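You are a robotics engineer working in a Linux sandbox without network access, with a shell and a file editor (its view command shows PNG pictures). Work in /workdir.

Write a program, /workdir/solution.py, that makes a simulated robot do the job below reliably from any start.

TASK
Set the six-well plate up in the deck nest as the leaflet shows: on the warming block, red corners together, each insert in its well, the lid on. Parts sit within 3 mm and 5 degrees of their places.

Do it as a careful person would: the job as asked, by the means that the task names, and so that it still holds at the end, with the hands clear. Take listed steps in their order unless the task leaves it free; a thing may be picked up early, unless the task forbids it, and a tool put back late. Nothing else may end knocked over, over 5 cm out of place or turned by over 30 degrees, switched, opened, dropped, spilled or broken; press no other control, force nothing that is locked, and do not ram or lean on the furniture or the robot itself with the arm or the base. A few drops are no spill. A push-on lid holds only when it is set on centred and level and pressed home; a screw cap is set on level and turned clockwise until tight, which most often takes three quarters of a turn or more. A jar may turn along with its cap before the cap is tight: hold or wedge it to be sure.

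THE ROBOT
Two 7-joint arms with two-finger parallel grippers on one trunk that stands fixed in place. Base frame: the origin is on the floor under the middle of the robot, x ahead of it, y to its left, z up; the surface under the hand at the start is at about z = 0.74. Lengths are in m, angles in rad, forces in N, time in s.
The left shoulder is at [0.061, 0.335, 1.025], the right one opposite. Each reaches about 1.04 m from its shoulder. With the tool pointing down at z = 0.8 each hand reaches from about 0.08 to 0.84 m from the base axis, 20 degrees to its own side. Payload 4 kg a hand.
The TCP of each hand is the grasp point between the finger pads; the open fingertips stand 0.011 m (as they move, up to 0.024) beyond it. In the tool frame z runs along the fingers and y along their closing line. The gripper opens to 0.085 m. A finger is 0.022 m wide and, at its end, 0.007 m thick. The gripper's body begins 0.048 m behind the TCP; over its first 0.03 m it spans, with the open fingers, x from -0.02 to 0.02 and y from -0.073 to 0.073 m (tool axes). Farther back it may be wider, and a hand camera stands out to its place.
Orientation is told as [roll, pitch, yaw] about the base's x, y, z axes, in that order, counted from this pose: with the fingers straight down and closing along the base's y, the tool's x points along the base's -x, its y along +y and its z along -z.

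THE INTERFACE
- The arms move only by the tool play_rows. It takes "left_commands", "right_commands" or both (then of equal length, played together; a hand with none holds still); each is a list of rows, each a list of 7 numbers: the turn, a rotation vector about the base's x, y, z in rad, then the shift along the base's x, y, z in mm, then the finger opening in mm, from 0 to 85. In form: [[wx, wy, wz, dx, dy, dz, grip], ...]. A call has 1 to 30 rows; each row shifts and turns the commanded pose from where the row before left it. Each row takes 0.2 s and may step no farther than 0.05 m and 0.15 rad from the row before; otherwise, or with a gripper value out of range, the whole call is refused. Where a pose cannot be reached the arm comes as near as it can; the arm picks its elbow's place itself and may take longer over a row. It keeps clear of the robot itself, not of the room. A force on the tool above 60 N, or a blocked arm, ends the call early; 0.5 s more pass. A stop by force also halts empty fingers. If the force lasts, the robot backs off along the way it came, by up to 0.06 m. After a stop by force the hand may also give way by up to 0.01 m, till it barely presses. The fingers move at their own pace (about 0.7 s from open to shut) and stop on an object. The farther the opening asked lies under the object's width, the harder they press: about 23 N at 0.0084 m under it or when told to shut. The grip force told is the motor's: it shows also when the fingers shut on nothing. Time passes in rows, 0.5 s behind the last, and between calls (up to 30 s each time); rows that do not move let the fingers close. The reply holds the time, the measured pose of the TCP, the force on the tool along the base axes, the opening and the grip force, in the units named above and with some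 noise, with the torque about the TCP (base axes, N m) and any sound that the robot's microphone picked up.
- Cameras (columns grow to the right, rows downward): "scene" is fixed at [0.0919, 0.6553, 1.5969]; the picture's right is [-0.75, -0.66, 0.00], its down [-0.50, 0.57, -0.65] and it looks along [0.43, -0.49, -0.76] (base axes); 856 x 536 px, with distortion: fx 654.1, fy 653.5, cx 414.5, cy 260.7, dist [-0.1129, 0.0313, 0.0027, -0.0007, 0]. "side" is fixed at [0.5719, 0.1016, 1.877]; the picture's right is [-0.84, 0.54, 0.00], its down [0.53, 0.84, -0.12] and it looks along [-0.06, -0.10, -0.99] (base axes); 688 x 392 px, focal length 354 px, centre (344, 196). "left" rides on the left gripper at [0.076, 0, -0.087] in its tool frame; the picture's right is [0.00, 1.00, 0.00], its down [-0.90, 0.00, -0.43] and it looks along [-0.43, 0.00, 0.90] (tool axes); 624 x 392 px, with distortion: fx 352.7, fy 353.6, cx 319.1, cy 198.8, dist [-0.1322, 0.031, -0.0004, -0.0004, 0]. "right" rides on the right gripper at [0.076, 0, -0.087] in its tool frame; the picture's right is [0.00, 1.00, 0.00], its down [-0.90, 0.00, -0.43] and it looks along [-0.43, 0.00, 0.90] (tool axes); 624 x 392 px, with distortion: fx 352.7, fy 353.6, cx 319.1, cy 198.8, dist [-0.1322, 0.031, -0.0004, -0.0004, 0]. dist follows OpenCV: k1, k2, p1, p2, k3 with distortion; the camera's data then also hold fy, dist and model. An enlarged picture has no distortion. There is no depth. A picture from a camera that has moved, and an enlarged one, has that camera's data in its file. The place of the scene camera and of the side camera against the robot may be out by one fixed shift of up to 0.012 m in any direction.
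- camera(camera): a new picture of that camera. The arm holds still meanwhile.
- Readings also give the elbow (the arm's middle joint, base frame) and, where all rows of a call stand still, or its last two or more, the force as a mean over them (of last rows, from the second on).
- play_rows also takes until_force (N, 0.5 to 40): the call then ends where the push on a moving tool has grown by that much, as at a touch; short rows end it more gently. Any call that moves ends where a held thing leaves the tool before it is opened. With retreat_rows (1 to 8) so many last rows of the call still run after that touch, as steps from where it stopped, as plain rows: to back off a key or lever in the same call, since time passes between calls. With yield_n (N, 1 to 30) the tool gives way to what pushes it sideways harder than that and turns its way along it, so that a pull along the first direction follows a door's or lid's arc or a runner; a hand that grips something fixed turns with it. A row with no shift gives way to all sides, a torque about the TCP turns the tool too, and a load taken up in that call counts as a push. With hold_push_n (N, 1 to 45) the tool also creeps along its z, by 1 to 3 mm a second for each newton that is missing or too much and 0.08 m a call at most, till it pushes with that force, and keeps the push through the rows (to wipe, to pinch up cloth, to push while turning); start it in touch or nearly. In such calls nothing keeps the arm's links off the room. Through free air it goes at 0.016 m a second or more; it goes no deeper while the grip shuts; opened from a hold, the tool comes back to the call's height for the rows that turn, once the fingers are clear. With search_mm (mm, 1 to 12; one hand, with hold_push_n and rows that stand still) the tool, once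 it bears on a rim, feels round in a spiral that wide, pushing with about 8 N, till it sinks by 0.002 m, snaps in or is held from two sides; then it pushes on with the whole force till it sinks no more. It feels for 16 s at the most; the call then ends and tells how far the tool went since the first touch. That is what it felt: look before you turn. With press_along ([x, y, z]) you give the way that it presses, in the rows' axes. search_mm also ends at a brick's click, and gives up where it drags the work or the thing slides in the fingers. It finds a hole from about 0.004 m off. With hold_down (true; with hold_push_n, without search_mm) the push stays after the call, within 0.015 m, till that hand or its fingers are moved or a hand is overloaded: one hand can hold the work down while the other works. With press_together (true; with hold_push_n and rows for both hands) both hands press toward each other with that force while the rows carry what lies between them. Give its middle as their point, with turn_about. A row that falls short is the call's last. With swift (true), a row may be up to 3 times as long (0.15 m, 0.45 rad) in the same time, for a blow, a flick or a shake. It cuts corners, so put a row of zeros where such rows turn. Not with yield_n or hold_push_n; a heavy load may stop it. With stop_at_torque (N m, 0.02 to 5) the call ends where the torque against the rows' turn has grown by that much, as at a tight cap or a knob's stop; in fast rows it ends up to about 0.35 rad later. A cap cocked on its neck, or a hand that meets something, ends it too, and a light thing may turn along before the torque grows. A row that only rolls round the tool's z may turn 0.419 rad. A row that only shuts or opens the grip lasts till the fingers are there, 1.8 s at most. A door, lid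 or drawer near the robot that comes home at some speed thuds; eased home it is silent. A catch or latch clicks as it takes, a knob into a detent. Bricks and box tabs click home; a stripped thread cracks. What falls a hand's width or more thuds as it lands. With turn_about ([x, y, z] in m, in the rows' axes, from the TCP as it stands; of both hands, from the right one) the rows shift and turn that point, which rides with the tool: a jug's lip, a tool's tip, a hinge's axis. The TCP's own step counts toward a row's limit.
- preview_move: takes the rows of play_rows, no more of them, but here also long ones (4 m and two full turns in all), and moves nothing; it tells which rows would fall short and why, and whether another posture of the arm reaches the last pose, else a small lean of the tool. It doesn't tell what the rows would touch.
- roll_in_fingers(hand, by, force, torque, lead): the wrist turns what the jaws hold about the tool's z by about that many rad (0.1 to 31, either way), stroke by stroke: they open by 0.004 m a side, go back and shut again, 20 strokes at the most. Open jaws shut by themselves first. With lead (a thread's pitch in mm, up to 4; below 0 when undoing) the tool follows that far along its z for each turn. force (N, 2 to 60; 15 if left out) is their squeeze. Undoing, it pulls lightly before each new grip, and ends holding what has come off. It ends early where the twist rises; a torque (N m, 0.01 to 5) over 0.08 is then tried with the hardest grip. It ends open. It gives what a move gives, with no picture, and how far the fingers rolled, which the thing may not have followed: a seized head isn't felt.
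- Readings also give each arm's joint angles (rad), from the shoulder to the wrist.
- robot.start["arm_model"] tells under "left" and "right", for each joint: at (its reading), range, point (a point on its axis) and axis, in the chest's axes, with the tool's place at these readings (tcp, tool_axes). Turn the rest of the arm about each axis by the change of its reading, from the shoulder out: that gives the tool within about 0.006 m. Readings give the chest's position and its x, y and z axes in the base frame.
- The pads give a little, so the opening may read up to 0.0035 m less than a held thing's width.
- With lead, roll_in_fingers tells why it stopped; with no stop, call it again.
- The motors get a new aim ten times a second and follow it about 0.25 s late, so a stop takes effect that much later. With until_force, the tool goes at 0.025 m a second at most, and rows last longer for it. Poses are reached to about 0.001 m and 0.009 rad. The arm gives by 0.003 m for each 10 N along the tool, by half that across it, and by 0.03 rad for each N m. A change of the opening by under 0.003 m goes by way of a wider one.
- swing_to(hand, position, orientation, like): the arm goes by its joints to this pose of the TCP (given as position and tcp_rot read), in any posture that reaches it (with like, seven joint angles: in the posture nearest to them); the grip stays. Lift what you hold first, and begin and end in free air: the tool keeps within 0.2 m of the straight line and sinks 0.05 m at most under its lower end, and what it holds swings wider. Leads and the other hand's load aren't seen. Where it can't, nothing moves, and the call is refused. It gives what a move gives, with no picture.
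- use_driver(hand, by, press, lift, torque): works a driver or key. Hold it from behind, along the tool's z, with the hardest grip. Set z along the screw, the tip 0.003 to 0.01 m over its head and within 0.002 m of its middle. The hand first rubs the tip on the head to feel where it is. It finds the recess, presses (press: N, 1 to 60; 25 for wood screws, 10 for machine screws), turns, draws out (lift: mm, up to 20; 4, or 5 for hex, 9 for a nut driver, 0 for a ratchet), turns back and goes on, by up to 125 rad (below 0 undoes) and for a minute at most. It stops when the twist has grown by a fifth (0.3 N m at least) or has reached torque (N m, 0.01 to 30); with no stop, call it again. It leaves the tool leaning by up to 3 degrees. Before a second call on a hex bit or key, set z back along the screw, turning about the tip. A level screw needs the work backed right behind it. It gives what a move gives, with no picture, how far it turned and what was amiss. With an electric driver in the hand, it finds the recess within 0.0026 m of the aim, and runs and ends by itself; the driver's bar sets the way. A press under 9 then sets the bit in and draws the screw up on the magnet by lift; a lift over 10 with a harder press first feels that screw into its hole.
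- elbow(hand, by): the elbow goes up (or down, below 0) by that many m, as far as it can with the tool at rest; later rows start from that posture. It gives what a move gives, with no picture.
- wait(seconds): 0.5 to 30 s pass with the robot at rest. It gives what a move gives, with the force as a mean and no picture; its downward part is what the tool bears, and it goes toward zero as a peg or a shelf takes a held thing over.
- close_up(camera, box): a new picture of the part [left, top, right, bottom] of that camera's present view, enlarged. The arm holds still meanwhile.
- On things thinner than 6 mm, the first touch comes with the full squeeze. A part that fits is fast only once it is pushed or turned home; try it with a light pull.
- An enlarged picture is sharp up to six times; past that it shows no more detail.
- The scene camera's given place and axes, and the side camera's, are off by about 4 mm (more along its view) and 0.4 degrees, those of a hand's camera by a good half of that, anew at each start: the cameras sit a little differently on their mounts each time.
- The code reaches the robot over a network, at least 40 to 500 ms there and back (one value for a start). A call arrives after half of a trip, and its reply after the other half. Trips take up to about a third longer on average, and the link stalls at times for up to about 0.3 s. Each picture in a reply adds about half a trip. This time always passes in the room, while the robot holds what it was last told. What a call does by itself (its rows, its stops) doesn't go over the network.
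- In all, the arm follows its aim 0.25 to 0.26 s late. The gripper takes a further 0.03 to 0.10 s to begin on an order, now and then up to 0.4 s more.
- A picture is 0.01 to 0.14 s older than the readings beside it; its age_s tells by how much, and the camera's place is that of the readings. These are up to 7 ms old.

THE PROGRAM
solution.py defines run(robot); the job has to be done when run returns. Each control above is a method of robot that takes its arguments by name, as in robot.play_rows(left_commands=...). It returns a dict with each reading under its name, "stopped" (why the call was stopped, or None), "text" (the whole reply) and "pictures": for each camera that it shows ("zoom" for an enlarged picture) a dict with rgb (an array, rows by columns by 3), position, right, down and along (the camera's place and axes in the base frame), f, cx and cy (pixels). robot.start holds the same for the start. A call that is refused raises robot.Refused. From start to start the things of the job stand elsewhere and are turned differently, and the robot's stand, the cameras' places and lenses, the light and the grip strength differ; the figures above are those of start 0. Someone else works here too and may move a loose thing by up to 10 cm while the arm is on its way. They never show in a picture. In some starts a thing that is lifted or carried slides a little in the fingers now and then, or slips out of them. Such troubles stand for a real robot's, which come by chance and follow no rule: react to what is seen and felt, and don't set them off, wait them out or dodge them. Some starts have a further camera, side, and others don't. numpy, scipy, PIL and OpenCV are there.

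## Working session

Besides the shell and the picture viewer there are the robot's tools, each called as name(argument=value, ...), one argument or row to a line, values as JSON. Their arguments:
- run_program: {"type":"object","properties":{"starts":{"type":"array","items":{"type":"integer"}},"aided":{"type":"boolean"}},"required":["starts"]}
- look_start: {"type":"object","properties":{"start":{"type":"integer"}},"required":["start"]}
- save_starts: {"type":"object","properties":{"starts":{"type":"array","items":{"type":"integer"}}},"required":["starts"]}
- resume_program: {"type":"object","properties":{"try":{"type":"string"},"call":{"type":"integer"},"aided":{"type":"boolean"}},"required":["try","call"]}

Start 0 reads:
clock: 0.0
left_position: [0.4291, 0.1658, 1.1096]
left_tcp_rot: [0.0, 0.0, 0.0]
left_wrist_force: [0.6, 0.2, 0.2]
left_wrist_torque: [0.01, -0.03, 0.01]
left_finger_gap: 0.0854
left_grasp_force: 0.0
left_joint angles: [0.14, 0.237, -0.367, 1.398, 0.084, 1.52, 2.641]
left_elbow: [0.1564, 0.3207, 1.4353]
right_position: [0.4922, -0.2307, 1.0051]
right_tcp_rot: [0.0, -0.002, 0.0]
right_wrist_force: [-1.1, 0.1, -0.4]
right_wrist_torque: [0.02, -0.02, 0.03]
right_finger_gap: 0.0851
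right_grasp_force: 0.1
right_joint angles: [-0.431, 0.569, -1.07, 1.531, 0.508, 1.344, 2.452]
right_elbow: [0.2564, -0.4305, 1.3824]
chest position: [-0.0, -0.0001, 1.0248]
chest axes: [[1.0, 0.0004, 0.0], [-0.0004, 1.0, 0.0], [0.0, 0.0, 1.0]]
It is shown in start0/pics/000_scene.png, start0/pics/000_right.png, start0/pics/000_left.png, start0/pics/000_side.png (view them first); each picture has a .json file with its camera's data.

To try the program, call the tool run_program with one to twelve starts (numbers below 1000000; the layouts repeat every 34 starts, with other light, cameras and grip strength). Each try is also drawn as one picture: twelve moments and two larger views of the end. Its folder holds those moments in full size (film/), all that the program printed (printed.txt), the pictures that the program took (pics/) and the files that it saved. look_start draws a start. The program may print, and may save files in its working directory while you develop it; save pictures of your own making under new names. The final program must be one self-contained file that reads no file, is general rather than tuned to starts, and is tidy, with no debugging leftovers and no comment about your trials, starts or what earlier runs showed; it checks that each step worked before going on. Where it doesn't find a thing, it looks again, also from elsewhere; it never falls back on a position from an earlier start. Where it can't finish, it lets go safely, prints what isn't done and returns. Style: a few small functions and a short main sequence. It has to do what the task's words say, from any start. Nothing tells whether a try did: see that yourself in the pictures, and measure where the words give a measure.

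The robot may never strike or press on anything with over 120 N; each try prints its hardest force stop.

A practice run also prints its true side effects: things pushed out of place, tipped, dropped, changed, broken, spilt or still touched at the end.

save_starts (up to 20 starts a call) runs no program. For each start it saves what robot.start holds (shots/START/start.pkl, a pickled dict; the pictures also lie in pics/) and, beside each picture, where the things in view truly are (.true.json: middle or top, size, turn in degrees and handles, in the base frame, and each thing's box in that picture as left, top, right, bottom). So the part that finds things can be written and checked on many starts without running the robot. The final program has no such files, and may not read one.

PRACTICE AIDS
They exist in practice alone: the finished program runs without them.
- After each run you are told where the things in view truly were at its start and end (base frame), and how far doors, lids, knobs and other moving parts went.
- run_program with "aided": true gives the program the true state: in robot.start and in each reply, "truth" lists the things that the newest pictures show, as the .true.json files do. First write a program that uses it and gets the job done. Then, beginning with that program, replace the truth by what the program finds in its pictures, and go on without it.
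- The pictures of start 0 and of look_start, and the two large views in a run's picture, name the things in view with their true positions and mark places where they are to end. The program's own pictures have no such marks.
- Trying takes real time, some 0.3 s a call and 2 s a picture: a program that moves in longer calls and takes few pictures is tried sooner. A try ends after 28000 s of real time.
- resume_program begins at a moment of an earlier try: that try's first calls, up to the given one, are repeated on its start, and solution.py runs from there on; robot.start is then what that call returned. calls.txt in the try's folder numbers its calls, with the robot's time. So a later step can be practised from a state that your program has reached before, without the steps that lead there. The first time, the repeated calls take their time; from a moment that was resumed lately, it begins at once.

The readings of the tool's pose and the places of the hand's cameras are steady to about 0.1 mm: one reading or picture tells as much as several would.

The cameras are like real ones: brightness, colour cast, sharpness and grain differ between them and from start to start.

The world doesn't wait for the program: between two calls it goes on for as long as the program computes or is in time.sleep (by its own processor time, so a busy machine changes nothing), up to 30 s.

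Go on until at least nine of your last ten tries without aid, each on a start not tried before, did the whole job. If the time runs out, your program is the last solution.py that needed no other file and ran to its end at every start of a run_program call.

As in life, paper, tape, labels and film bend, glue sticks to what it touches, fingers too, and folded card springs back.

```bash
cd /workdir; ls -laR . | head -60; for f in start0/pics/*.json; do echo $f; cat $f; echo; done; nproc; free -g; python3 -c "import cv2, scipy, numpy; print(cv2.__version__, scipy.__version__, numpy.__version__)"
```

```text
.:
total 16
drwxr-xr-x  4 agent agent 4096 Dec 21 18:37 .
drwxr-xr-x 22 root  root  4096 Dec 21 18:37 ..
drwxr-xr-x  2 agent agent 4096 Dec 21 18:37 pics
drwxr-xr-x  3 agent agent 4096 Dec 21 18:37 start0

./pics:
total 8
drwxr-xr-x 2 agent agent 4096 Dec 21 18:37 .
drwxr-xr-x 4 agent agent 4096 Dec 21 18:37 ..

./start0:
total 12
drwxr-xr-x 3 agent agent 4096 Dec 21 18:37 .
drwxr-xr-x 4 agent agent 4096 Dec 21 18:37 ..
drwxr-xr-x 2 agent agent 4096 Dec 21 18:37 pics

./start0/pics:
total 1484
drwxr-xr-x 2 agent agent   4096 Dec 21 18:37 .
drwxr-xr-x 3 agent agent   4096 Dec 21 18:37 ..
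-rw-r--r-- 1 agent agent    273 Jan  1  1970 000_left.json
-rw-r--r-- 1 agent agent 282672 Jan  1  1970 000_left.png
-rw-r--r-- 1 agent agent    277 Jan  1  1970 000_right.json
-rw-r--r-- 1 agent agent 287559 Jan  1  1970 000_right.png
-rw-r--r-- 1 agent agent    278 Jan  1  1970 000_scene.json
-rw-r--r-- 1 agent agent 540929 Jan  1  1970 000_scene.png
-rw-r--r-- 1 agent agent    196 Jan  1  1970 000_side.json
-rw-r--r-- 1 agent agent 368917 Jan  1  1970 000_side.png
start0/pics/000_left.json
{"position": [0.3522, 0.1653, 1.1964], "right": [0.0003, 1.0, -0.0007], "down": [0.9032, -0.0, 0.4292], "along": [0.4292, -0.0007, -0.9032], "f": 352.7, "cx": 319.1, "cy": 198.8, "fy": 353.6, "dist": [-0.1322, 0.031, -0.0004, -0.0004, 0], "model": "radial", "age_s": 0.025}
start0/pics/000_right.json
{"position": [0.4161, -0.2303, 1.0917], "right": [0.0007, 1.0, -0.0007], "down": [0.9025, -0.0004, 0.4307], "along": [0.4307, -0.0009, -0.9025], "f": 352.7, "cx": 319.1, "cy": 198.8, "fy": 353.6, "dist": [-0.1322, 0.031, -0.0004, -0.0004, 0], "model": "radial", "age_s": 0.049}
start0/pics/000_scene.json
{"position": [0.0919, 0.6553, 1.5969], "right": [-0.7517, -0.6595, 0.0], "down": [-0.5002, 0.5702, -0.6517], "along": [0.4298, -0.4899, -0.7585], "f": 654.1, "cx": 414.5, "cy": 260.7, "fy": 653.5, "dist": [-0.1129, 0.0313, 0.0027, -0.0007, 0], "model": "radial", "age_s": 0.057}
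start0/pics/000_side.json
{"position": [0.5719, 0.1016, 1.877], "right": [-0.8445, 0.5355, 0.0], "down": [0.5316, 0.8384, -0.1204], "along": [-0.0645, -0.1017, -0.9927], "f": 354.5, "cx": 344.0, "cy": 196.0, "age_s": 0.06}
2
               total        used        free      shared  buff/cache   available
Mem:               3           0           3           0           0           3
Swap:              0           0           0
4.12.0 1.16.1 2.3.5
```

View /workdir/start0/pics/000_scene.png

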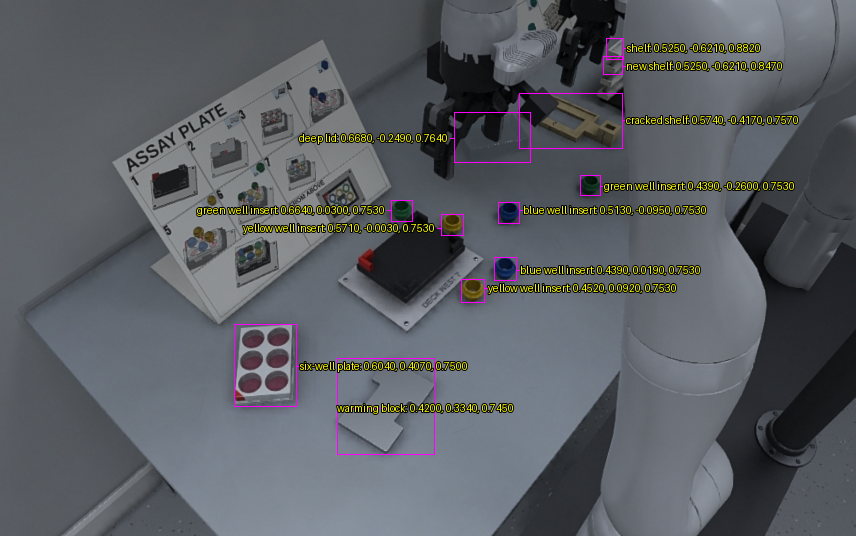

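View /workdir/start0/pics/000_right.png

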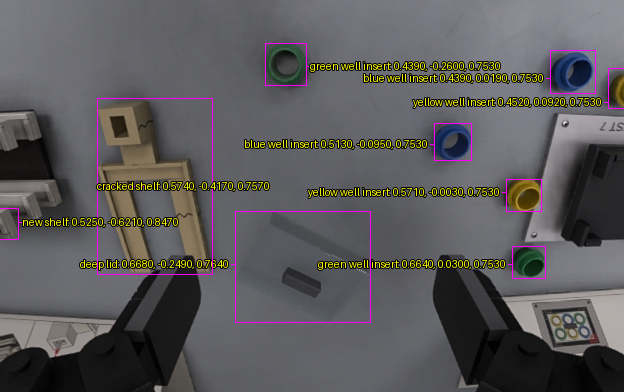

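View /workdir/start0/pics/000_left.png

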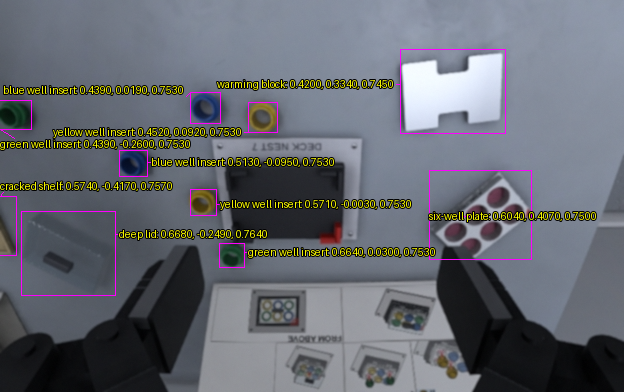

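View /workdir/start0/pics/000_side.png

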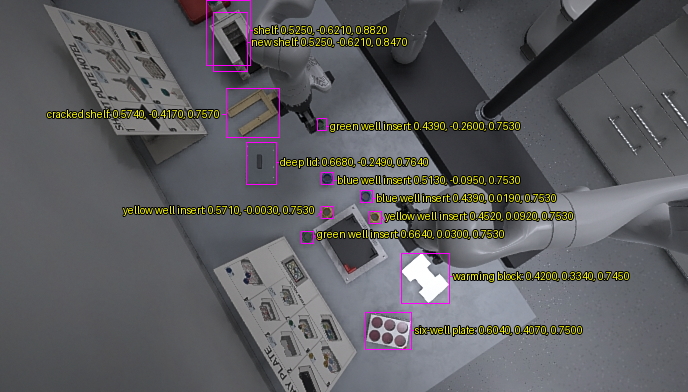

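save_starts(
  starts=[0,1,2,3,4,5,6,7,8,9,10,11,12,13,14,15,16,17,18,19],
)

```text
shots/0: start.pkl, pics/000_scene.true.json, pics/000_right.true.json, pics/000_left.true.json, pics/000_side.true.json
shots/1: start.pkl, pics/000_scene.true.json, pics/000_right.true.json, pics/000_left.true.json, pics/000_side.true.json
shots/2: start.pkl, pics/000_scene.true.json, pics/000_right.true.json, pics/000_left.true.json, pics/000_side.true.json
shots/3: start.pkl, pics/000_scene.true.json, pics/000_right.true.json, pics/000_left.true.json, pics/000_side.true.json
shots/4: start.pkl, pics/000_scene.true.json, pics/000_right.true.json, pics/000_left.true.json, pics/000_side.true.json
shots/5: start.pkl, pics/000_scene.true.json, pics/000_right.true.json, pics/000_left.true.json, pics/000_side.true.json
shots/6: start.pkl, pics/000_scene.true.json, pics/000_right.true.json, pics/000_left.true.json, pics/000_side.true.json
shots/7: start.pkl, pics/000_scene.true.json, pics/000_right.true.json, pics/000_left.true.json, pics/000_side.true.json
shots/8: start.pkl, pics/000_scene.true.json, pics/000_right.true.json, pics/000_left.true.json, pics/000_side.true.json
shots/9: start.pkl, pics/000_scene.true.json, pics/000_right.true.json, pics/000_left.true.json, pics/000_side.true.json
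shots/10: start.pkl, pics/000_scene.true.json, pics/000_right.true.json, pics/000_left.true.json, pics/000_side.true.json
shots/11: start.pkl, pics/000_scene.true.json, pics/000_right.true.json, pics/000_left.true.json, pics/000_side.true.json
shots/12: start.pkl, pics/000_scene.true.json, pics/000_right.true.json, pics/000_left.true.json, pics/000_side.true.json
shots/13: start.pkl, pics/000_scene.true.json, pics/000_right.true.json, pics/000_left.true.json, pics/000_side.true.json
shots/14: start.pkl, pics/000_scene.true.json, pics/000_right.true.json, pics/000_left.true.json, pics/000_side.true.json
shots/15: start.pkl, pics/000_scene.true.json, pics/000_right.true.json, pics/000_left.true.json, pics/000_side.true.json
shots/16: start.pkl, pics/000_scene.true.json, pics/000_right.true.json, pics/000_left.true.json, pics/000_side.true.json
shots/17: start.pkl, pics/000_scene.true.json, pics/000_right.true.json, pics/000_left.true.json, pics/000_side.true.json
shots/18: start.pkl, pics/000_scene.true.json, pics/000_right.true.json, pics/000_left.true.json, pics/000_side.true.json
shots/19: start.pkl, pics/000_scene.true.json, pics/000_right.true.json, pics/000_left.true.json, pics/000_side.true.json
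```

```bash
cd /workdir; ls -R shots/0; python3 -c "
import json,pickle
for c in ['scene','left','right','side']:
    print(c); 
    d=json.load(open(f'shots/0/pics/000_{c}.true.json'))
    for t in (d if isinstance(d,list) else d.items()): print('  ',t)
s=pickle.load(open('shots/0/start.pkl','rb'))
for k,v in s.items():
    if k!='pictures': print(k,v)
print({k:{a:(b.shape if a=='rgb' else b) for a,b in v.items()} for k,v in s['pictures'].items()})
"
```

```text
shots/0:
pics
start.pkl

shots/0/pics:
000_left.json
000_left.png
000_left.true.json
000_right.json
000_right.png
000_right.true.json
000_scene.json
000_scene.png
000_scene.true.json
000_side.json
000_side.png
000_side.true.json
scene
   ('time_s', 0.0)
   ('things', [{'name': 'warming block', 'centre': [0.42, 0.334, 0.745], 'size': [0.128, 0.086, 0.01], 'yaw': -82.0, 'tilt': 0, 'foot_top_z': [0.74, 0.75], 'box': [337, 358, 434, 454]}, {'name': 'six-well plate', 'centre': [0.604, 0.407, 0.75], 'size': [0.128, 0.086, 0.02], 'yaw': -43.0, 'tilt': 0, 'foot_top_z': [0.74, 0.76], 'box': [234, 324, 296, 406]}, {'name': 'blue well insert', 'centre': [0.513, -0.095, 0.753], 'size': [0.038, 0.036, 0.026], 'yaw': 131.0, 'tilt': 0, 'foot_top_z': [0.74, 0.766], 'box': [498, 202, 519, 223]}, {'name': 'yellow well insert', 'centre': [0.452, 0.092, 0.753], 'size': [0.038, 0.036, 0.026], 'yaw': -159.0, 'tilt': 0, 'foot_top_z': [0.74, 0.766], 'box': [461, 279, 484, 302]}, {'name': 'green well insert', 'centre': [0.439, -0.26, 0.753], 'size': [0.038, 0.036, 0.026], 'yaw': -6.0, 'tilt': 0, 'foot_top_z': [0.74, 0.766], 'box': [580, 175, 600, 195]}, {'name': 'green well insert', 'centre': [0.664, 0.03, 0.753], 'size': [0.038, 0.036, 0.026], 'yaw': -92.0, 'tilt': 0, 'foot_top_z': [0.74, 0.766], 'box': [391, 200, 412, 221]}, {'name':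 'blue well insert', 'centre': [0.439, 0.019, 0.753], 'size': [0.038, 0.036, 0.026], 'yaw': -2.0, 'tilt': 0, 'foot_top_z': [0.74, 0.766], 'box': [494, 257, 516, 280]}, {'name': 'yellow well insert', 'centre': [0.571, -0.003, 0.753], 'size': [0.038, 0.036, 0.026], 'yaw': 128.0, 'tilt': 0, 'foot_top_z': [0.74, 0.766], 'box': [441, 214, 463, 235]}, {'name': 'deep lid', 'centre': [0.668, -0.249, 0.764], 'size': [0.129, 0.087, 0.047], 'yaw': 59.0, 'tilt': 0, 'foot_top_z': [0.74, 0.787], 'box': [454, 112, 530, 162]}, {'name': 'cracked shelf', 'centre': [0.574, -0.417, 0.757], 'size': [0.204, 0.102, 0.035], 'yaw': -178.0, 'tilt': 0, 'foot_top_z': [0.74, 0.775], 'box': [519, 93, 622, 148]}, {'name': 'shelf', 'centre': [0.525, -0.621, 0.882], 'size': [0.204, 0.102, 0.035], 'yaw': -90.0, 'tilt': 1, 'foot_top_z': [0.863, 0.9], 'box': [606, 38, 623, 59]}, {'name': 'new shelf', 'centre': [0.525, -0.621, 0.847], 'size': [0.204, 0.102, 0.035], 'yaw': -90.0, 'tilt': 1, 'foot_top_z': [0.828, 0.865], 'box': [603, 56, 622, 74]}])
left
   ('time_s', 0.0)
   ('things', [{'name': 'warming block', 'centre': [0.42, 0.334, 0.745], 'size': [0.128, 0.086, 0.01], 'yaw': -82.0, 'tilt': 0, 'foot_top_z': [0.74, 0.75], 'box': [400, 49, 505, 133]}, {'name': 'six-well plate', 'centre': [0.604, 0.407, 0.75], 'size': [0.128, 0.086, 0.02], 'yaw': -43.0, 'tilt': 0, 'foot_top_z': [0.74, 0.76], 'box': [429, 170, 531, 259]}, {'name': 'blue well insert', 'centre': [0.513, -0.095, 0.753], 'size': [0.038, 0.036, 0.026], 'yaw': 131.0, 'tilt': 0, 'foot_top_z': [0.74, 0.766], 'box': [119, 150, 147, 176]}, {'name': 'yellow well insert', 'centre': [0.452, 0.092, 0.753], 'size': [0.038, 0.036, 0.026], 'yaw': -159.0, 'tilt': 0, 'foot_top_z': [0.74, 0.766], 'box': [248, 102, 277, 132]}, {'name': 'green well insert', 'centre':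 [0.439, -0.26, 0.753], 'size': [0.038, 0.036, 0.026], 'yaw': -6.0, 'tilt': 0, 'foot_top_z': [0.74, 0.766], 'box': [-3, 100, 31, 129]}, {'name': 'green well insert', 'centre': [0.664, 0.03, 0.753], 'size': [0.038, 0.036, 0.026], 'yaw': -92.0, 'tilt': 0, 'foot_top_z': [0.74, 0.766], 'box': [219, 243, 244, 267]}, {'name': 'blue well insert', 'centre': [0.439, 0.019, 0.753], 'size': [0.038, 0.036, 0.026], 'yaw': -2.0, 'tilt': 0, 'foot_top_z': [0.74, 0.766], 'box': [190, 92, 220, 123]}, {'name': 'yellow well insert', 'centre': [0.571, -0.003, 0.753], 'size': [0.038, 0.036, 0.026], 'yaw': 128.0, 'tilt': 0, 'foot_top_z': [0.74, 0.766], 'box': [190, 189, 216, 215]}, {'name': 'deep lid', 'centre': [0.668, -0.249, 0.764], 'size': [0.129, 0.087, 0.047], 'yaw': 59.0, 'tilt': 0, 'foot_top_z': [0.74, 0.787], 'box': [21, 211, 115, 295]}, {'name': 'cracked shelf', 'centre': [0.574, -0.417, 0.757], 'size': [0.204, 0.102, 0.035], 'yaw': -178.0, 'tilt': 0, 'foot_top_z': [0.74, 0.775], 'box': [-9, 196, 16, 255]}, {'name': 'shelf', 'centre': [0.525, -0.621, 0.882], 'size': [0.204, 0.102, 0.035], 'yaw': -90.0, 'tilt': 1, 'foot_top_z': [0.863, 0.9]}, {'name': 'new shelf', 'centre': [0.525, -0.621, 0.847], 'size': [0.204, 0.102, 0.035], 'yaw': -90.0, 'tilt': 1, 'foot_top_z': [0.828, 0.865]}])
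right
   ('time_s', 0.0)
   ('things', [{'name': 'warming block', 'centre': [0.42, 0.334, 0.745], 'size': [0.128, 0.086, 0.01], 'yaw': -82.0, 'tilt': 0, 'foot_top_z': [0.74, 0.75]}, {'name': 'six-well plate', 'centre': [0.604, 0.407, 0.75], 'size': [0.128, 0.086, 0.02], 'yaw': -43.0, 'tilt': 0, 'foot_top_z': [0.74, 0.76]}, {'name': 'blue well insert', 'centre': [0.513, -0.095, 0.753], 'size': [0.038, 0.036, 0.026], 'yaw': 131.0, 'tilt': 0, 'foot_top_z': [0.74, 0.766], 'box': [434, 123, 471, 160]}, {'name': 'yellow well insert', 'centre': [0.452, 0.092, 0.753], 'size': [0.038, 0.036, 0.026], 'yaw': -159.0, 'tilt': 0, 'foot_top_z': [0.74, 0.766], 'box': [608, 68, 644, 108]}, {'name': 'green well insert', 'centre': [0.439, -0.26, 0.753], 'size': [0.038, 0.036, 0.026], 'yaw': -6.0, 'tilt': 0, 'foot_top_z': [0.74, 0.766], 'box': [265, 43, 306, 85]}, {'name': 'green well insert', 'centre': [0.664, 0.03, 0.753], 'size': [0.038, 0.036, 0.026], 'yaw': -92.0, 'tilt': 0, 'foot_top_z': [0.74, 0.766], 'box': [512, 246, 545, 278]}, {'name': 'blue well insert', 'centre': [0.439, 0.019, 0.753], 'size': [0.038, 0.036, 0.026], 'yaw': -2.0, 'tilt': 0, 'foot_top_z': [0.74, 0.766], 'box': [550, 50, 595, 93]}, {'name': 'yellow well insert', 'centre': [0.571, -0.003, 0.753], 'size': [0.038, 0.036, 0.026], 'yaw': 128.0, 'tilt': 0, 'foot_top_z': [0.74, 0.766], 'box': [506, 179, 541, 211]}, {'name': 'deep lid', 'centre': [0.668, -0.249, 0.764], 'size': [0.129, 0.087, 0.047], 'yaw': 59.0, 'tilt': 0, 'foot_top_z': [0.74, 0.787], 'box': [235, 211, 370, 322]}, {'name': 'cracked shelf', 'centre': [0.574, -0.417, 0.757], 'size': [0.204, 0.102, 0.035], 'yaw': -178.0, 'tilt': 0, 'foot_top_z': [0.74, 0.775], 'box': [97, 98, 212, 274]}, {'name': 'shelf', 'centre': [0.525, -0.621, 0.882], 'size': [0.204, 0.102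, 0.035], 'yaw': -90.0, 'tilt': 1, 'foot_top_z': [0.863, 0.9]}, {'name': 'new shelf', 'centre': [0.525, -0.621, 0.847], 'size': [0.204, 0.102, 0.035], 'yaw': -90.0, 'tilt': 1, 'foot_top_z': [0.828, 0.865], 'box': [-9, 208, 18, 239]}])
side
   ('time_s', 0.0)
   ('things', [{'name': 'warming block', 'centre': [0.42, 0.334, 0.745], 'size': [0.128, 0.086, 0.01], 'yaw': -82.0, 'tilt': 0, 'foot_top_z': [0.74, 0.75], 'box': [401, 253, 449, 303]}, {'name': 'six-well plate', 'centre': [0.604, 0.407, 0.75], 'size': [0.128, 0.086, 0.02], 'yaw': -43.0, 'tilt': 0, 'foot_top_z': [0.74, 0.76], 'box': [365, 312, 411, 349]}, {'name': 'blue well insert', 'centre': [0.513, -0.095, 0.753], 'size': [0.038, 0.036, 0.026], 'yaw': 131.0, 'tilt': 0, 'foot_top_z': [0.74, 0.766], 'box': [321, 172, 333, 184]}, {'name': 'yellow well insert', 'centre': [0.452, 0.092, 0.753], 'size': [0.038, 0.036, 0.026], 'yaw': -159.0, 'tilt': 0, 'foot_top_z': [0.74, 0.766], 'box': [369, 211, 381, 223]}, {'name': 'green well insert', 'centre': [0.439, -0.26, 0.753], 'size': [0.038, 0.036, 0.026], 'yaw': -6.0, 'tilt': 0, 'foot_top_z': [0.74, 0.766], 'box': [317, 118, 326, 130]}, {'name': 'green well insert', 'centre': [0.664, 0.03, 0.753], 'size': [0.038, 0.036, 0.026], 'yaw': -92.0, 'tilt': 0, 'foot_top_z': [0.74, 0.766], 'box': [301, 231, 313, 243]}, {'name': 'blue well insert', 'centre': [0.439, 0.019, 0.753], 'size': [0.038, 0.036, 0.026], 'yaw': -2.0, 'tilt': 0, 'foot_top_z': [0.74, 0.766], 'box': [360, 190, 372, 202]}, {'name': 'yellow well insert', 'centre': [0.571, -0.003, 0.753], 'size': [0.038, 0.036, 0.026], 'yaw': 128.0, 'tilt': 0, 'foot_top_z': [0.74, 0.766], 'box': [321, 206, 333, 218]}, {'name': 'deep lid', 'centre': [0.668, -0.249, 0.764], 'size': [0.129, 0.087, 0.047], 'yaw': 59.0, 'tilt': 0, 'foot_top_z':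 [0.74, 0.787], 'box': [246, 142, 276, 184]}, {'name': 'cracked shelf', 'centre': [0.574, -0.417, 0.757], 'size': [0.204, 0.102, 0.035], 'yaw': -178.0, 'tilt': 0, 'foot_top_z': [0.74, 0.775], 'box': [226, 88, 279, 137]}, {'name': 'shelf', 'centre': [0.525, -0.621, 0.882], 'size': [0.204, 0.102, 0.035], 'yaw': -90.0, 'tilt': 1, 'foot_top_z': [0.863, 0.9], 'box': [206, 0, 250, 65]}, {'name': 'new shelf', 'centre': [0.525, -0.621, 0.847], 'size': [0.204, 0.102, 0.035], 'yaw': -90.0, 'tilt': 1, 'foot_top_z': [0.828, 0.865], 'box': [213, 12, 247, 71]}])
stopped None
text clock: 0.0
left_position: [0.4291, 0.1658, 1.1096]
left_tcp_rot: [0.0, 0.0, 0.0]
left_wrist_force: [0.6, 0.2, 0.2]
left_wrist_torque: [0.01, -0.03, 0.01]
left_finger_gap: 0.0854
left_grasp_force: 0.0
left_joint angles: [0.14, 0.237, -0.367, 1.398, 0.084, 1.52, 2.641]
left_elbow: [0.1564, 0.3207, 1.4353]
right_position: [0.4922, -0.2307, 1.0051]
right_tcp_rot: [0.0, -0.002, 0.0]
right_wrist_force: [-1.1, 0.1, -0.4]
right_wrist_torque: [0.02, -0.02, 0.03]
right_finger_gap: 0.0851
right_grasp_force: 0.1
right_joint angles: [-0.431, 0.569, -1.07, 1.531, 0.508, 1.344, 2.452]
right_elbow: [0.2564, -0.4305, 1.3824]
chest position: [-0.0, -0.0001, 1.0248]
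chest axes: [[1.0, 0.0004, 0.0], [-0.0004, 1.0, 0.0], [0.0, 0.0, 1.0]]
clock 0.0
left_position [0.4291, 0.1658, 1.1096]
left_tcp_rot [0.0, 0.0, 0.0]
left_wrist_force [0.6, 0.2, 0.2]
left_wrist_torque [0.01, -0.03, 0.01]
left_finger_gap 0.0854
left_grasp_force 0.0
left_joint angles [0.14, 0.237, -0.367, 1.398, 0.084, 1.52, 2.641]
left_elbow [0.1564, 0.3207, 1.4353]
right_position [0.4922, -0.2307, 1.0051]
right_tcp_rot [0.0, -0.002, 0.0]
right_wrist_force [-1.1, 0.1, -0.4]
right_wrist_torque [0.02, -0.02, 0.03]
right_finger_gap 0.0851
right_grasp_force 0.1
right_joint angles [-0.431, 0.569, -1.07, 1.531, 0.508, 1.344, 2.452]
right_elbow [0.2564, -0.4305, 1.3824]
chest position [-0.0, -0.0001, 1.0248]
chest axes [[1.0, 0.0004, 0.0], [-0.0004, 1.0, 0.0], [0.0, 0.0, 1.0]]
arm_model {'left': {'at': [0.13998, 0.23771, -0.36617, 1.39853, 0.08465, 1.52071, 2.64033], 'range': [[-3.05433, 3.05433], [-2.19911, 2.19911], [-3.05433, 3.05433], [0.03491, 2.53073], [-3.05433, 3.05433], [-2.04204, 2.04204], [-3.05433, 3.05433]], 'point': [[0.06, 0.33, -0.1284], [0.0608, 0.3353, 0.0], [0.1107, 0.3347, 0.2045], [0.1567, 0.3222, 0.4095], [0.3363, 0.2167, 0.3996], [0.429, 0.1657, 0.3943], [0.4289, 0.1656, 0.2268]], 'axis': [[0.0, 0.0, -1.0], [0.1395, 0.9902, 0.0], [0.2332, -0.0329, 0.9719], [0.4749, 0.876, -0.0843], [0.876, -0.4797, -0.05], [0.4803, 0.8771, 0.0001], [0.0, 0.0, -1.0]], 'slides': [False, False, False, False, False, False, False], 'tcp': [0.4289, 0.1656, 0.0848], 'tool_axes': [[-1.0, -0.0004, 0.0], [-0.0004, 1.0, 0.0], [0.0, 0.0, -1.0]]}, 'right': {'at': [-0.4311, 0.5695, -1.07076, 1.53065, 0.50789, 1.34321, 2.45271], 'range': [[-3.05433, 3.05433], [-2.19911, 2.19911], [-3.05433, 3.05433], [0.03491, 2.53073], [-3.05433, 3.05433], [-2.04204, 2.04204], [-3.05433, 3.05433]], 'point':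 [[0.06, -0.33, -0.1284], [0.0578, -0.3349, 0.0], [0.1582, -0.3881, 0.1772], [0.2582, -0.4307, 0.3574], [0.4121, -0.297, 0.3136], [0.4917, -0.2313, 0.2898], [0.4918, -0.2311, 0.1223]], 'axis': [[0.0, 0.0, 1.0], [0.4179, 0.9085, 0.0], [-0.4899, 0.2253, -0.8421], [-0.471, 0.7445, 0.4732], [-0.7526, -0.619, 0.2246], [-0.6353, 0.7722, -0.0008], [-0.0013, -0.0001, 1.0]], 'slides': [False, False, False, False, False, False, False], 'tcp': [0.492, -0.2311, -0.0197], 'tool_axes': [[-1.0, 0.0004, -0.0013], [0.0004, 1.0, 0.0001], [0.0013, 0.0001, -1.0]]}}
{'scene': {'position': array([0.0919, 0.6553, 1.5969]), 'right': array([-0.7517, -0.6595,  0.    ]), 'down': array([-0.5002,  0.5702, -0.6517]), 'along': array([ 0.4298, -0.4899, -0.7585]), 'f': 654.1, 'cx': 414.5, 'cy': 260.7, 'fy': 653.5, 'dist': array([-0.1129,  0.0313,  0.0027, -0.0007,  0.    ]), 'model': 'radial', 'age_s': 0.057, 'rgb': (536, 856, 3)}, 'right': {'position': array([ 0.4161, -0.2303,  1.0917]), 'right': array([ 7.e-04,  1.e+00, -7.e-04]), 'down': array([ 9.025e-01, -4.000e-04,  4.307e-01]), 'along': array([ 4.307e-01, -9.000e-04, -9.025e-01]), 'f': 352.7, 'cx': 319.1, 'cy': 198.8, 'fy': 353.6, 'dist': array([-0.1322,  0.031 , -0.0004, -0.0004,  0.    ]), 'model': 'radial', 'age_s': 0.049, 'rgb': (392, 624, 3)}, 'left': {'position': array([0.3522, 0.1653, 1.1964]), 'right': array([ 3.e-04,  1.e+00, -7.e-04]), 'down': array([ 0.9032, -0.    ,  0.4292]), 'along': array([ 4.292e-01, -7.000e-04, -9.032e-01]), 'f': 352.7, 'cx': 319.1, 'cy': 198.8, 'fy': 353.6, 'dist': array([-0.1322,  0.031 , -0.0004, -0.0004,  0.    ]), 'model': 'radial', 'age_s': 0.025, 'rgb': (392, 624, 3)}, 'side': {'position': array([0.5719, 0.1016, 1.877 ]), 'right': array([-0.8445,  0.5355,  0.    ]), 'down': array([ 0.5316,  0.8384, -0.1204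]), 'along': array([-0.0645, -0.1017, -0.9927]), 'f': 354.5, 'cx': 344.0, 'cy': 196.0, 'age_s': 0.06, 'rgb': (392, 688, 3)}}
```

save_starts(
  starts=[20,21,22,23],
)

```text
shots/20: start.pkl, pics/000_scene.true.json, pics/000_right.true.json, pics/000_left.true.json, pics/000_side.true.json
shots/21: start.pkl, pics/000_scene.true.json, pics/000_right.true.json, pics/000_left.true.json, pics/000_side.true.json
shots/22: start.pkl, pics/000_scene.true.json, pics/000_right.true.json, pics/000_left.true.json, pics/000_side.true.json
shots/23: start.pkl, pics/000_scene.true.json, pics/000_right.true.json, pics/000_left.true.json, pics/000_side.true.json
```

```bash
cd /workdir; mkdir -p dev; cat > dev/mont.py <<'E'
import pickle,cv2,numpy as np,sys
def mont(ims,cols,fn,scale=1):
    h=max(i.shape[0] for i in ims);w=max(i.shape[1] for i in ims)
    rows=(len(ims)+cols-1)//cols
    M=np.zeros((rows*h,cols*w,3),np.uint8)
    for k,i in enumerate(ims):
        M[k//cols*h:k//cols*h+i.shape[0],k%cols*w:k%cols*w+i.shape[1]]=i
    if scale!=1: M=cv2.resize(M,None,fx=scale,fy=scale,interpolation=cv2.INTER_AREA if scale<1 else cv2.INTER_CUBIC)
    cv2.imwrite(fn,M[...,::-1])
if __name__=='__main__':
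  for g in range(4):
    ims=[]
    for s in range(g*6,g*6+6):
        st=pickle.load(open(f'shots/{s}/start.pkl','rb'))
        im=st['pictures']['scene']['rgb'].copy()
        cv2.putText(im,str(s),(10,30),0,1,(255,255,0),2)
        ims.append(im)
    mont(ims,2,f'dev/scene{g}.png')
E
python3 dev/mont.py
python3 -c "
import json,pickle,numpy as np
for s in range(24):
    st=pickle.load(open(f'shots/{s}/start.pkl','rb'))
    T={}
    for c in st['pictures']:
        d=json.load(open(f'shots/{s}/pics/000_{c}.true.json'))
        for t in d['things']: T[(t['name'],tuple(t['centre']))]=t
    print(s,list(st['pictures']),st['left_position'],st['right_position'],st['left_tcp_rot'],st['pictures']['scene']['position'],st['pictures']['scene']['f'],st['pictures']['left']['f'], st['chest position'])
    print('    ','; '.join(f\"{t['name'][:9]} {t['centre']} {t['yaw']:.0f}\" for t in T.values()))
"
```

```text
0 ['scene', 'right', 'left', 'side'] [0.4291, 0.1658, 1.1096] [0.4922, -0.2307, 1.0051] [0.0, 0.0, 0.0] [0.0919 0.6553 1.5969] 654.1 352.7 [-0.0, -0.0001, 1.0248]
     warming b [0.42, 0.334, 0.745] -82; six-well  [0.604, 0.407, 0.75] -43; blue well [0.513, -0.095, 0.753] 131; yellow we [0.452, 0.092, 0.753] -159; green wel [0.439, -0.26, 0.753] -6; green wel [0.664, 0.03, 0.753] -92; blue well [0.439, 0.019, 0.753] -2; yellow we [0.571, -0.003, 0.753] 128; deep lid [0.668, -0.249, 0.764] 59; cracked s [0.574, -0.417, 0.757] -178; shelf [0.525, -0.621, 0.882] -90; new shelf [0.525, -0.621, 0.847] -90
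1 ['scene', 'right', 'left', 'side'] [0.5286, 0.1262, 1.0026] [0.4857, -0.2441, 1.0396] [0.0, 0.0, 0.002] [ 0.495  -0.8216  1.4245] 638.0 352.7 [0.0, -0.0001, 1.0248]
     warming b [0.422, 0.089, 0.745] -73; six-well  [0.587, 0.204, 0.75] 56; blue well [0.669, -0.004, 0.753] 17; yellow we [0.378, -0.249, 0.753] 53; green wel [0.421, -0.047, 0.753] 169; green wel [0.441, -0.112, 0.753] -123; blue well [0.553, -0.187, 0.753] 42; yellow we [0.338, -0.341, 0.753] -63; deep lid [0.772, -0.299, 0.764] -162; leaflet [0.846, 0.01, 0.873] -82; cracked s [0.574, -0.567, 0.757] -178
2 ['scene', 'right', 'left', 'side'] [0.5308, 0.1168, 1.0204] [0.4637, -0.2835, 1.0469] [0.0, 0.0, 0.0] [ 0.742  -0.6524  1.5672] 517.1 352.7 [-0.0001, 0.0001, 1.0249]
     warming b [0.538, 0.185, 0.745] 110; six-well  [0.692, 0.15, 0.75] -97; blue well [0.451, -0.086, 0.753] 138; yellow we [0.768, -0.009, 0.753] -102; green wel [0.563, -0.134, 0.753] 94; green wel [0.543, -0.001, 0.753] 25; blue well [0.716, -0.414, 0.753] -77; yellow we [0.48, -0.003, 0.753] 95; deep lid [0.725, -0.271, 0.764] -138
3 ['scene', 'right', 'left', 'side'] [0.526, 0.137, 1.0244] [0.3982, -0.23, 1.0961] [0.0, 0.0, 0.0] [0.2227 0.9317 1.5856] 668.5 352.7 [0.0, -0.0001, 1.0247]
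     warming b [0.493, 0.253, 0.745] -156; six-well  [0.687, 0.096, 0.75] 90; blue well [0.771, -0.266, 0.753] -73; yellow we [0.502, -0.355, 0.753] -134; green wel [0.491, -0.238, 0.753] 61; green wel [0.421, 0.013, 0.753] -165; blue well [0.58, -0.151, 0.753] -167; yellow we [0.341, -0.067, 0.753] -147; deep lid [0.676, -0.115, 0.764] -81; leaflet [0.859, 0.052, 0.873] -91
4 ['scene', 'right', 'left', 'side'] [0.4523, 0.0824, 1.1026] [0.4326, -0.3295, 1.0987] [0.0, 0.0, 0.002] [-0.1615  1.3208  1.854 ] 668.5 352.7 [0.0002, -0.0001, 1.0247]
     warming b [0.445, 0.129, 0.745] -97; six-well  [0.613, 0.399, 0.75] 77; blue well [0.506, -0.305, 0.753] -99; yellow we [0.613, -0.116, 0.753] -163; green wel [0.484, -0.249, 0.753] -179; green wel [0.574, -0.22, 0.753] 85; blue well [0.629, -0.045, 0.753] -34; yellow we [0.724, -0.051, 0.753] 139; deep lid [0.791, -0.229, 0.764] 156; cracked s [0.674, -0.467, 0.757] -178
5 ['scene', 'right', 'left', 'side'] [0.522, 0.151, 1.0177] [0.4706, -0.2719, 1.033] [0.0, 0.0, 0.002] [0.285  0.6778 1.3733] 614.2 352.7 [0.0, -0.0001, 1.0248]
     warming b [0.616, 0.214, 0.745] 110; six-well  [0.758, 0.221, 0.75] -69; blue well [0.414, -0.113, 0.753] -23; yellow we [0.488, 0.103, 0.753] -150; green wel [0.587, -0.396, 0.753] -119; green wel [0.782, -0.155, 0.753] 57; blue well [0.681, -0.169, 0.753] 52; yellow we [0.528, -0.073, 0.753] -4; deep lid [0.8, -0.033, 0.764] -86; cracked s [0.674, -0.517, 0.757] -178
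6 ['scene', 'right', 'left', 'side'] [0.5055, 0.1998, 1.0489] [0.4666, -0.2787, 1.0993] [0.0, 0.0, 0.002] [ 0.8138 -0.4206  1.6553] 454.1 352.7 [0.0001, -0.0001, 1.0247]
     warming b [0.317, 0.273, 0.745] 117; six-well  [0.488, 0.339, 0.75] 64; blue well [0.403, -0.048, 0.753] 89; yellow we [0.665, 0.002, 0.753] 35; green wel [0.615, -0.133, 0.753] -24; green wel [0.471, -0.072, 0.753] -140; blue well [0.441, -0.227, 0.753] 147; yellow we [0.676, 0.16, 0.753] -56; deep lid [0.648, -0.271, 0.764] -114; cracked s [0.574, -0.467, 0.757] -178; leaflet [0.873, 0.075, 0.873] -90
7 ['scene', 'right', 'left', 'side'] [0.4403, 0.1329, 1.0831] [0.4257, -0.1743, 1.0753] [0.0, 0.0, 0.0] [0.1365 1.0072 1.6766] 668.5 352.7 [-0.0001, 0.0002, 1.0248]
     warming b [0.39, 0.16, 0.745] -54; six-well  [0.67, 0.313, 0.75] 42; blue well [0.551, -0.197, 0.753] 139; yellow we [0.59, -0.264, 0.753] -85; green wel [0.697, -0.134, 0.753] 91; green wel [0.746, -0.248, 0.753] 67; blue well [0.717, -0.041, 0.753] -29; yellow we [0.709, 0.197, 0.753] 36; deep lid [0.586, -0.062, 0.764] -152; cracked s [0.624, -0.417, 0.757] -178
8 ['scene', 'right', 'left', 'side'] [0.494, 0.2264, 1.023] [0.4934, -0.2287, 1.0511] [0.0, 0.0, 0.002] [0.7702 0.5995 1.59  ] 542.4 352.7 [-0.0, 0.0001, 1.0249]
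     warming b [0.568, 0.38, 0.745] 109; six-well  [0.436, 0.118, 0.75] -140; blue well [0.656, -0.232, 0.753] 121; yellow we [0.71, -0.161, 0.753] 5; green wel [0.592, -0.118, 0.753] -23; green wel [0.499, -0.026, 0.753] 147; blue well [0.682, 0.204, 0.753] -58; yellow we [0.593, 0.203, 0.753] -98; deep lid [0.492, -0.296, 0.764] 148; cracked s [0.624, -0.467, 0.757] -178; leaflet [0.877, 0.162, 0.873] -91
9 ['scene', 'right', 'left', 'side'] [0.4825, 0.2499, 1.075] [0.4862, -0.2429, 1.0202] [0.0, 0.0, 0.0] [0.1396 0.7475 1.3734] 572.0 352.7 [0.0001, 0.0001, 1.0247]
     warming b [0.518, 0.354, 0.745] 109; six-well  [0.693, 0.334, 0.75] 64; blue well [0.684, 0.015, 0.753] -128; yellow we [0.35, -0.125, 0.753] -30; green wel [0.402, 0.098, 0.753] 95; green wel [0.459, -0.129, 0.753] 38; blue well [0.475, -0.226, 0.753] 89; yellow we [0.466, 0.131, 0.753] -74; deep lid [0.585, -0.235, 0.764] 163; cracked s [0.574, -0.517, 0.757] -178
10 ['scene', 'right', 'left', 'side'] [0.4423, 0.1257, 1.0426] [0.4731, -0.2674, 1.0383] [0.0, 0.0, 0.0] [0.1316 0.8167 1.3809] 620.6 352.7 [0.0, -0.0001, 1.0247]
     warming b [0.359, 0.268, 0.745] -27; six-well  [0.695, 0.409, 0.75] -5; blue well [0.327, -0.16, 0.753] -120; yellow we [0.405, -0.11, 0.753] -47; green wel [0.686, 0.042, 0.753] -126; green wel [0.443, 0.036, 0.753] 17; blue well [0.534, -0.291, 0.753] -117; yellow we [0.602, -0.265, 0.753] -130; deep lid [0.631, -0.148, 0.764] 26; cracked s [0.574, -0.467, 0.757] -178
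11 ['scene', 'right', 'left', 'side'] [0.4373, 0.1418, 1.047] [0.4898, -0.2357, 1.0674] [0.0, 0.0, 0.0] [0.1683 0.7139 1.4569] 570.2 352.7 [0.0, 0.0001, 1.0246]
     warming b [0.526, 0.345, 0.745] 52; six-well  [0.697, 0.299, 0.75] 7; blue well [0.753, -0.011, 0.753] -78; yellow we [0.607, -0.249, 0.753] -159; green wel [0.531, -0.34, 0.753] -135; green wel [0.666, -0.333, 0.753] -150; blue well [0.373, -0.222, 0.753] -61; yellow we [0.494, 0.153, 0.753] -125; deep lid [0.416, -0.003, 0.764] 128; cracked s [0.624, -0.517, 0.757] -178
12 ['scene', 'right', 'left', 'side'] [0.3754, 0.0244, 1.0379] [0.5353, -0.4068, 1.0189] [0.0, 0.0, 0.002] [0.7066 0.3929 1.6326] 539.8 352.7 [-0.0001, -0.0001, 1.0249]
     warming b [0.428, 0.08, 0.745] -8; six-well  [0.631, 0.196, 0.75] 13; blue well [0.512, -0.345, 0.753] 163; yellow we [0.694, -0.28, 0.753] -39; green wel [0.752, -0.081, 0.753] -149; green wel [0.626, -0.198, 0.753] 54; blue well [0.427, -0.107, 0.753] 77; yellow we [0.508, -0.023, 0.753] -179; deep lid [0.644, -0.42, 0.764] -162; cracked s [0.624, -0.617, 0.757] -178
13 ['scene', 'right', 'left', 'side'] [0.4581, 0.0418, 1.0073] [0.4548, -0.2975, 1.0486] [0.0, 0.0, 0.0] [0.1657 0.6124 1.5065] 598.7 352.7 [0.0001, 0.0, 1.0247]
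     warming b [0.413, 0.221, 0.745] -38; six-well  [0.603, 0.205, 0.75] -64; blue well [0.494, -0.275, 0.753] -144; yellow we [0.609, -0.202, 0.753] -39; green wel [0.403, -0.145, 0.753] 45; green wel [0.594, -0.358, 0.753] -57; blue well [0.507, -0.182, 0.753] -117; yellow we [0.465, -0.038, 0.753] -60; deep lid [0.718, -0.352, 0.764] 48; cracked s [0.574, -0.567, 0.757] -178; leaflet [0.864, -0.03, 0.873] -90
14 ['scene', 'right', 'left', 'side'] [0.5306, 0.1175, 1.0233] [0.4721, -0.2692, 1.0919] [0.0, -0.002, 0.002] [0.2374 0.6522 1.3586] 617.6 352.7 [-0.0001, -0.0, 1.0247]
     warming b [0.528, 0.175, 0.745] 12; six-well  [0.709, 0.202, 0.75] 27; blue well [0.483, 0.02, 0.753] -158; yellow we [0.724, 0.073, 0.753] 109; green wel [0.449, -0.42, 0.753] -84; green wel [0.729, -0.146, 0.753] -113; blue well [0.401, -0.041, 0.753] 85; yellow we [0.617, -0.216, 0.753] -107; deep lid [0.738, -0.297, 0.764] -86; leaflet [0.918, -0.011, 0.873] -88
15 ['scene', 'right', 'left', 'side'] [0.4328, 0.1553, 1.0921] [0.4258, -0.1731, 1.0842] [0.0, 0.0, 0.0] [0.1975 0.699  1.4841] 569.3 352.7 [-0.0002, -0.0001, 1.0247]
     warming b [0.338, 0.254, 0.745] -28; six-well  [0.541, 0.322, 0.75] -41; blue well [0.65, -0.122, 0.753] 138; yellow we [0.378, -0.327, 0.753] 12; green wel [0.682, 0.085, 0.753] -64; green wel [0.384, -0.019, 0.753] -147; blue well [0.577, -0.097, 0.753] 37; yellow we [0.412, 0.087, 0.753] -37; deep lid [0.617, -0.257, 0.764] 70
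16 ['scene', 'right', 'left', 'side'] [0.4412, 0.1304, 1.0592] [0.5379, -0.3228, 1.0023] [0.0, 0.0, 0.0] [ 0.8527 -0.6401  1.5438] 507.7 352.7 [0.0003, 0.0, 1.0249]
     warming b [0.38, 0.175, 0.745] -145; six-well  [0.617, 0.185, 0.75] -65; blue well [0.716, -0.05, 0.753] 134; yellow we [0.62, -0.192, 0.753] -62; green wel [0.413, -0.038, 0.753] -117; green wel [0.314, -0.251, 0.753] -66; blue well [0.544, -0.297, 0.753] -144; yellow we [0.364, -0.163, 0.753] 27; deep lid [0.68, -0.356, 0.764] -119; cracked s [0.574, -0.567, 0.757] -178
17 ['scene', 'right', 'left', 'side'] [0.4298, 0.1635, 1.0876] [0.5111, -0.1844, 1.0098] [0.0, 0.0, 0.0] [0.4424 0.7046 1.5107] 578.9 352.7 [0.0, -0.0, 1.025]
     warming b [0.532, 0.297, 0.745] -170; six-well  [0.701, 0.303, 0.75] -106; blue well [0.565, -0.019, 0.753] -112; yellow we [0.792, -0.038, 0.753] 76; green wel [0.645, -0.074, 0.753] 155; green wel [0.483, 0.035, 0.753] -58; blue well [0.806, -0.146, 0.753] 104; yellow we [0.512, -0.102, 0.753] 23; deep lid [0.703, -0.271, 0.764] -172; cracked s [0.674, -0.417, 0.757] -178
18 ['scene', 'right', 'left', 'side'] [0.4343, 0.1511, 1.0553] [0.4414, -0.1286, 1.0668] [0.0, 0.0, 0.002] [0.2925 0.7288 1.5453] 645.0 352.7 [-0.0, -0.0001, 1.0249]
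     warming b [0.435, 0.204, 0.745] 116; six-well  [0.638, 0.353, 0.75] 56; blue well [0.553, -0.124, 0.753] -66; yellow we [0.346, -0.093, 0.753] -121; green wel [0.725, 0.006, 0.753] -82; green wel [0.482, -0.311, 0.753] -107; blue well [0.726, 0.171, 0.753] -49; yellow we [0.711, -0.055, 0.753] 158; deep lid [0.737, -0.263, 0.764] 106
19 ['scene', 'right', 'left', 'side'] [0.4355, 0.1479, 1.0911] [0.4668, -0.2787, 1.0789] [0.0, 0.0, 0.0] [0.2402 0.7569 1.4073] 642.3 352.7 [-0.0001, -0.0, 1.0249]
     warming b [0.437, 0.192, 0.745] -158; six-well  [0.706, 0.244, 0.75] -92; blue well [0.775, -0.267, 0.753] -43; yellow we [0.603, -0.111, 0.753] -54; green wel [0.486, -0.191, 0.753] -165; green wel [0.761, -0.154, 0.753] 82; blue well [0.531, -0.131, 0.753] -2; yellow we [0.509, 0.028, 0.753] -84; deep lid [0.893, -0.24, 0.764] 165
20 ['scene', 'right', 'left', 'side'] [0.443, 0.1235, 1.0753] [0.4284, -0.1672, 1.1075] [0.0, 0.0, 0.0] [0.31   0.6894 1.8634] 668.5 352.7 [0.0, -0.0, 1.0247]
     warming b [0.545, 0.242, 0.745] 0; six-well  [0.769, 0.238, 0.75] -116; blue well [0.629, -0.139, 0.753] 112; yellow we [0.804, -0.035, 0.753] -85; green wel [0.539, 0.09, 0.753] 118; green wel [0.7, -0.381, 0.753] -163; blue well [0.511, -0.178, 0.753] 36; yellow we [0.612, 0.141, 0.753] 173; deep lid [0.733, -0.234, 0.764] -10
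21 ['scene', 'right', 'left', 'side'] [0.5031, 0.205, 1.0093] [0.4131, -0.2023, 1.0935] [0.0, 0.0, 0.0] [ 0.2755 -0.7044  1.3486] 556.4 352.7 [0.0002, -0.0002, 1.0247]
     warming b [0.692, 0.36, 0.745] 113; six-well  [0.738, 0.148, 0.75] -84; blue well [0.484, -0.119, 0.753] 47; yellow we [0.494, -0.338, 0.753] -91; green wel [0.742, 0.019, 0.753] -121; green wel [0.53, -0.264, 0.753] -106; blue well [0.523, -0.188, 0.753] 125; yellow we [0.494, 0.104, 0.753] -48; deep lid [0.694, -0.131, 0.764] 157
22 ['scene', 'right', 'left', 'side'] [0.5325, 0.239, 1.0009] [0.5126, -0.1805, 1.0164] [0.0, 0.0, 0.0] [ 0.2619 -0.7402  1.4659] 668.5 352.7 [-0.0001, -0.0001, 1.0249]
     warming b [0.375, 0.287, 0.745] 163; six-well  [0.66, 0.307, 0.75] -19; blue well [0.648, -0.122, 0.753] 103; yellow we [0.714, 0.103, 0.753] 104; green wel [0.341, -0.003, 0.753] 174; green wel [0.743, -0.081, 0.753] 100; blue well [0.46, 0.093, 0.753] -109; yellow we [0.491, -0.103, 0.753] -129; deep lid [0.739, -0.238, 0.764] 144; cracked s [0.624, -0.467, 0.757] -178; leaflet [0.914, 0.07, 0.873] -90
23 ['scene', 'right', 'left', 'side'] [0.4554, 0.0624, 1.1108] [0.5291, -0.3367, 1.0101] [0.0, 0.0, 0.002] [0.8064 0.4215 1.5649] 499.3 352.7 [-0.0002, -0.0001, 1.0246]
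     warming b [0.502, 0.171, 0.745] 117; six-well  [0.708, 0.232, 0.75] 171; blue well [0.579, -0.223, 0.753] -97; yellow we [0.558, -0.289, 0.753] -99; green wel [0.762, 0.005, 0.753] 145; green wel [0.509, -0.007, 0.753] -136; blue well [0.57, -0.403, 0.753] 128; yellow we [0.608, -0.16, 0.753] 98; deep lid [0.738, -0.245, 0.764] -71; cracked s [0.624, -0.567, 0.757] -178
```

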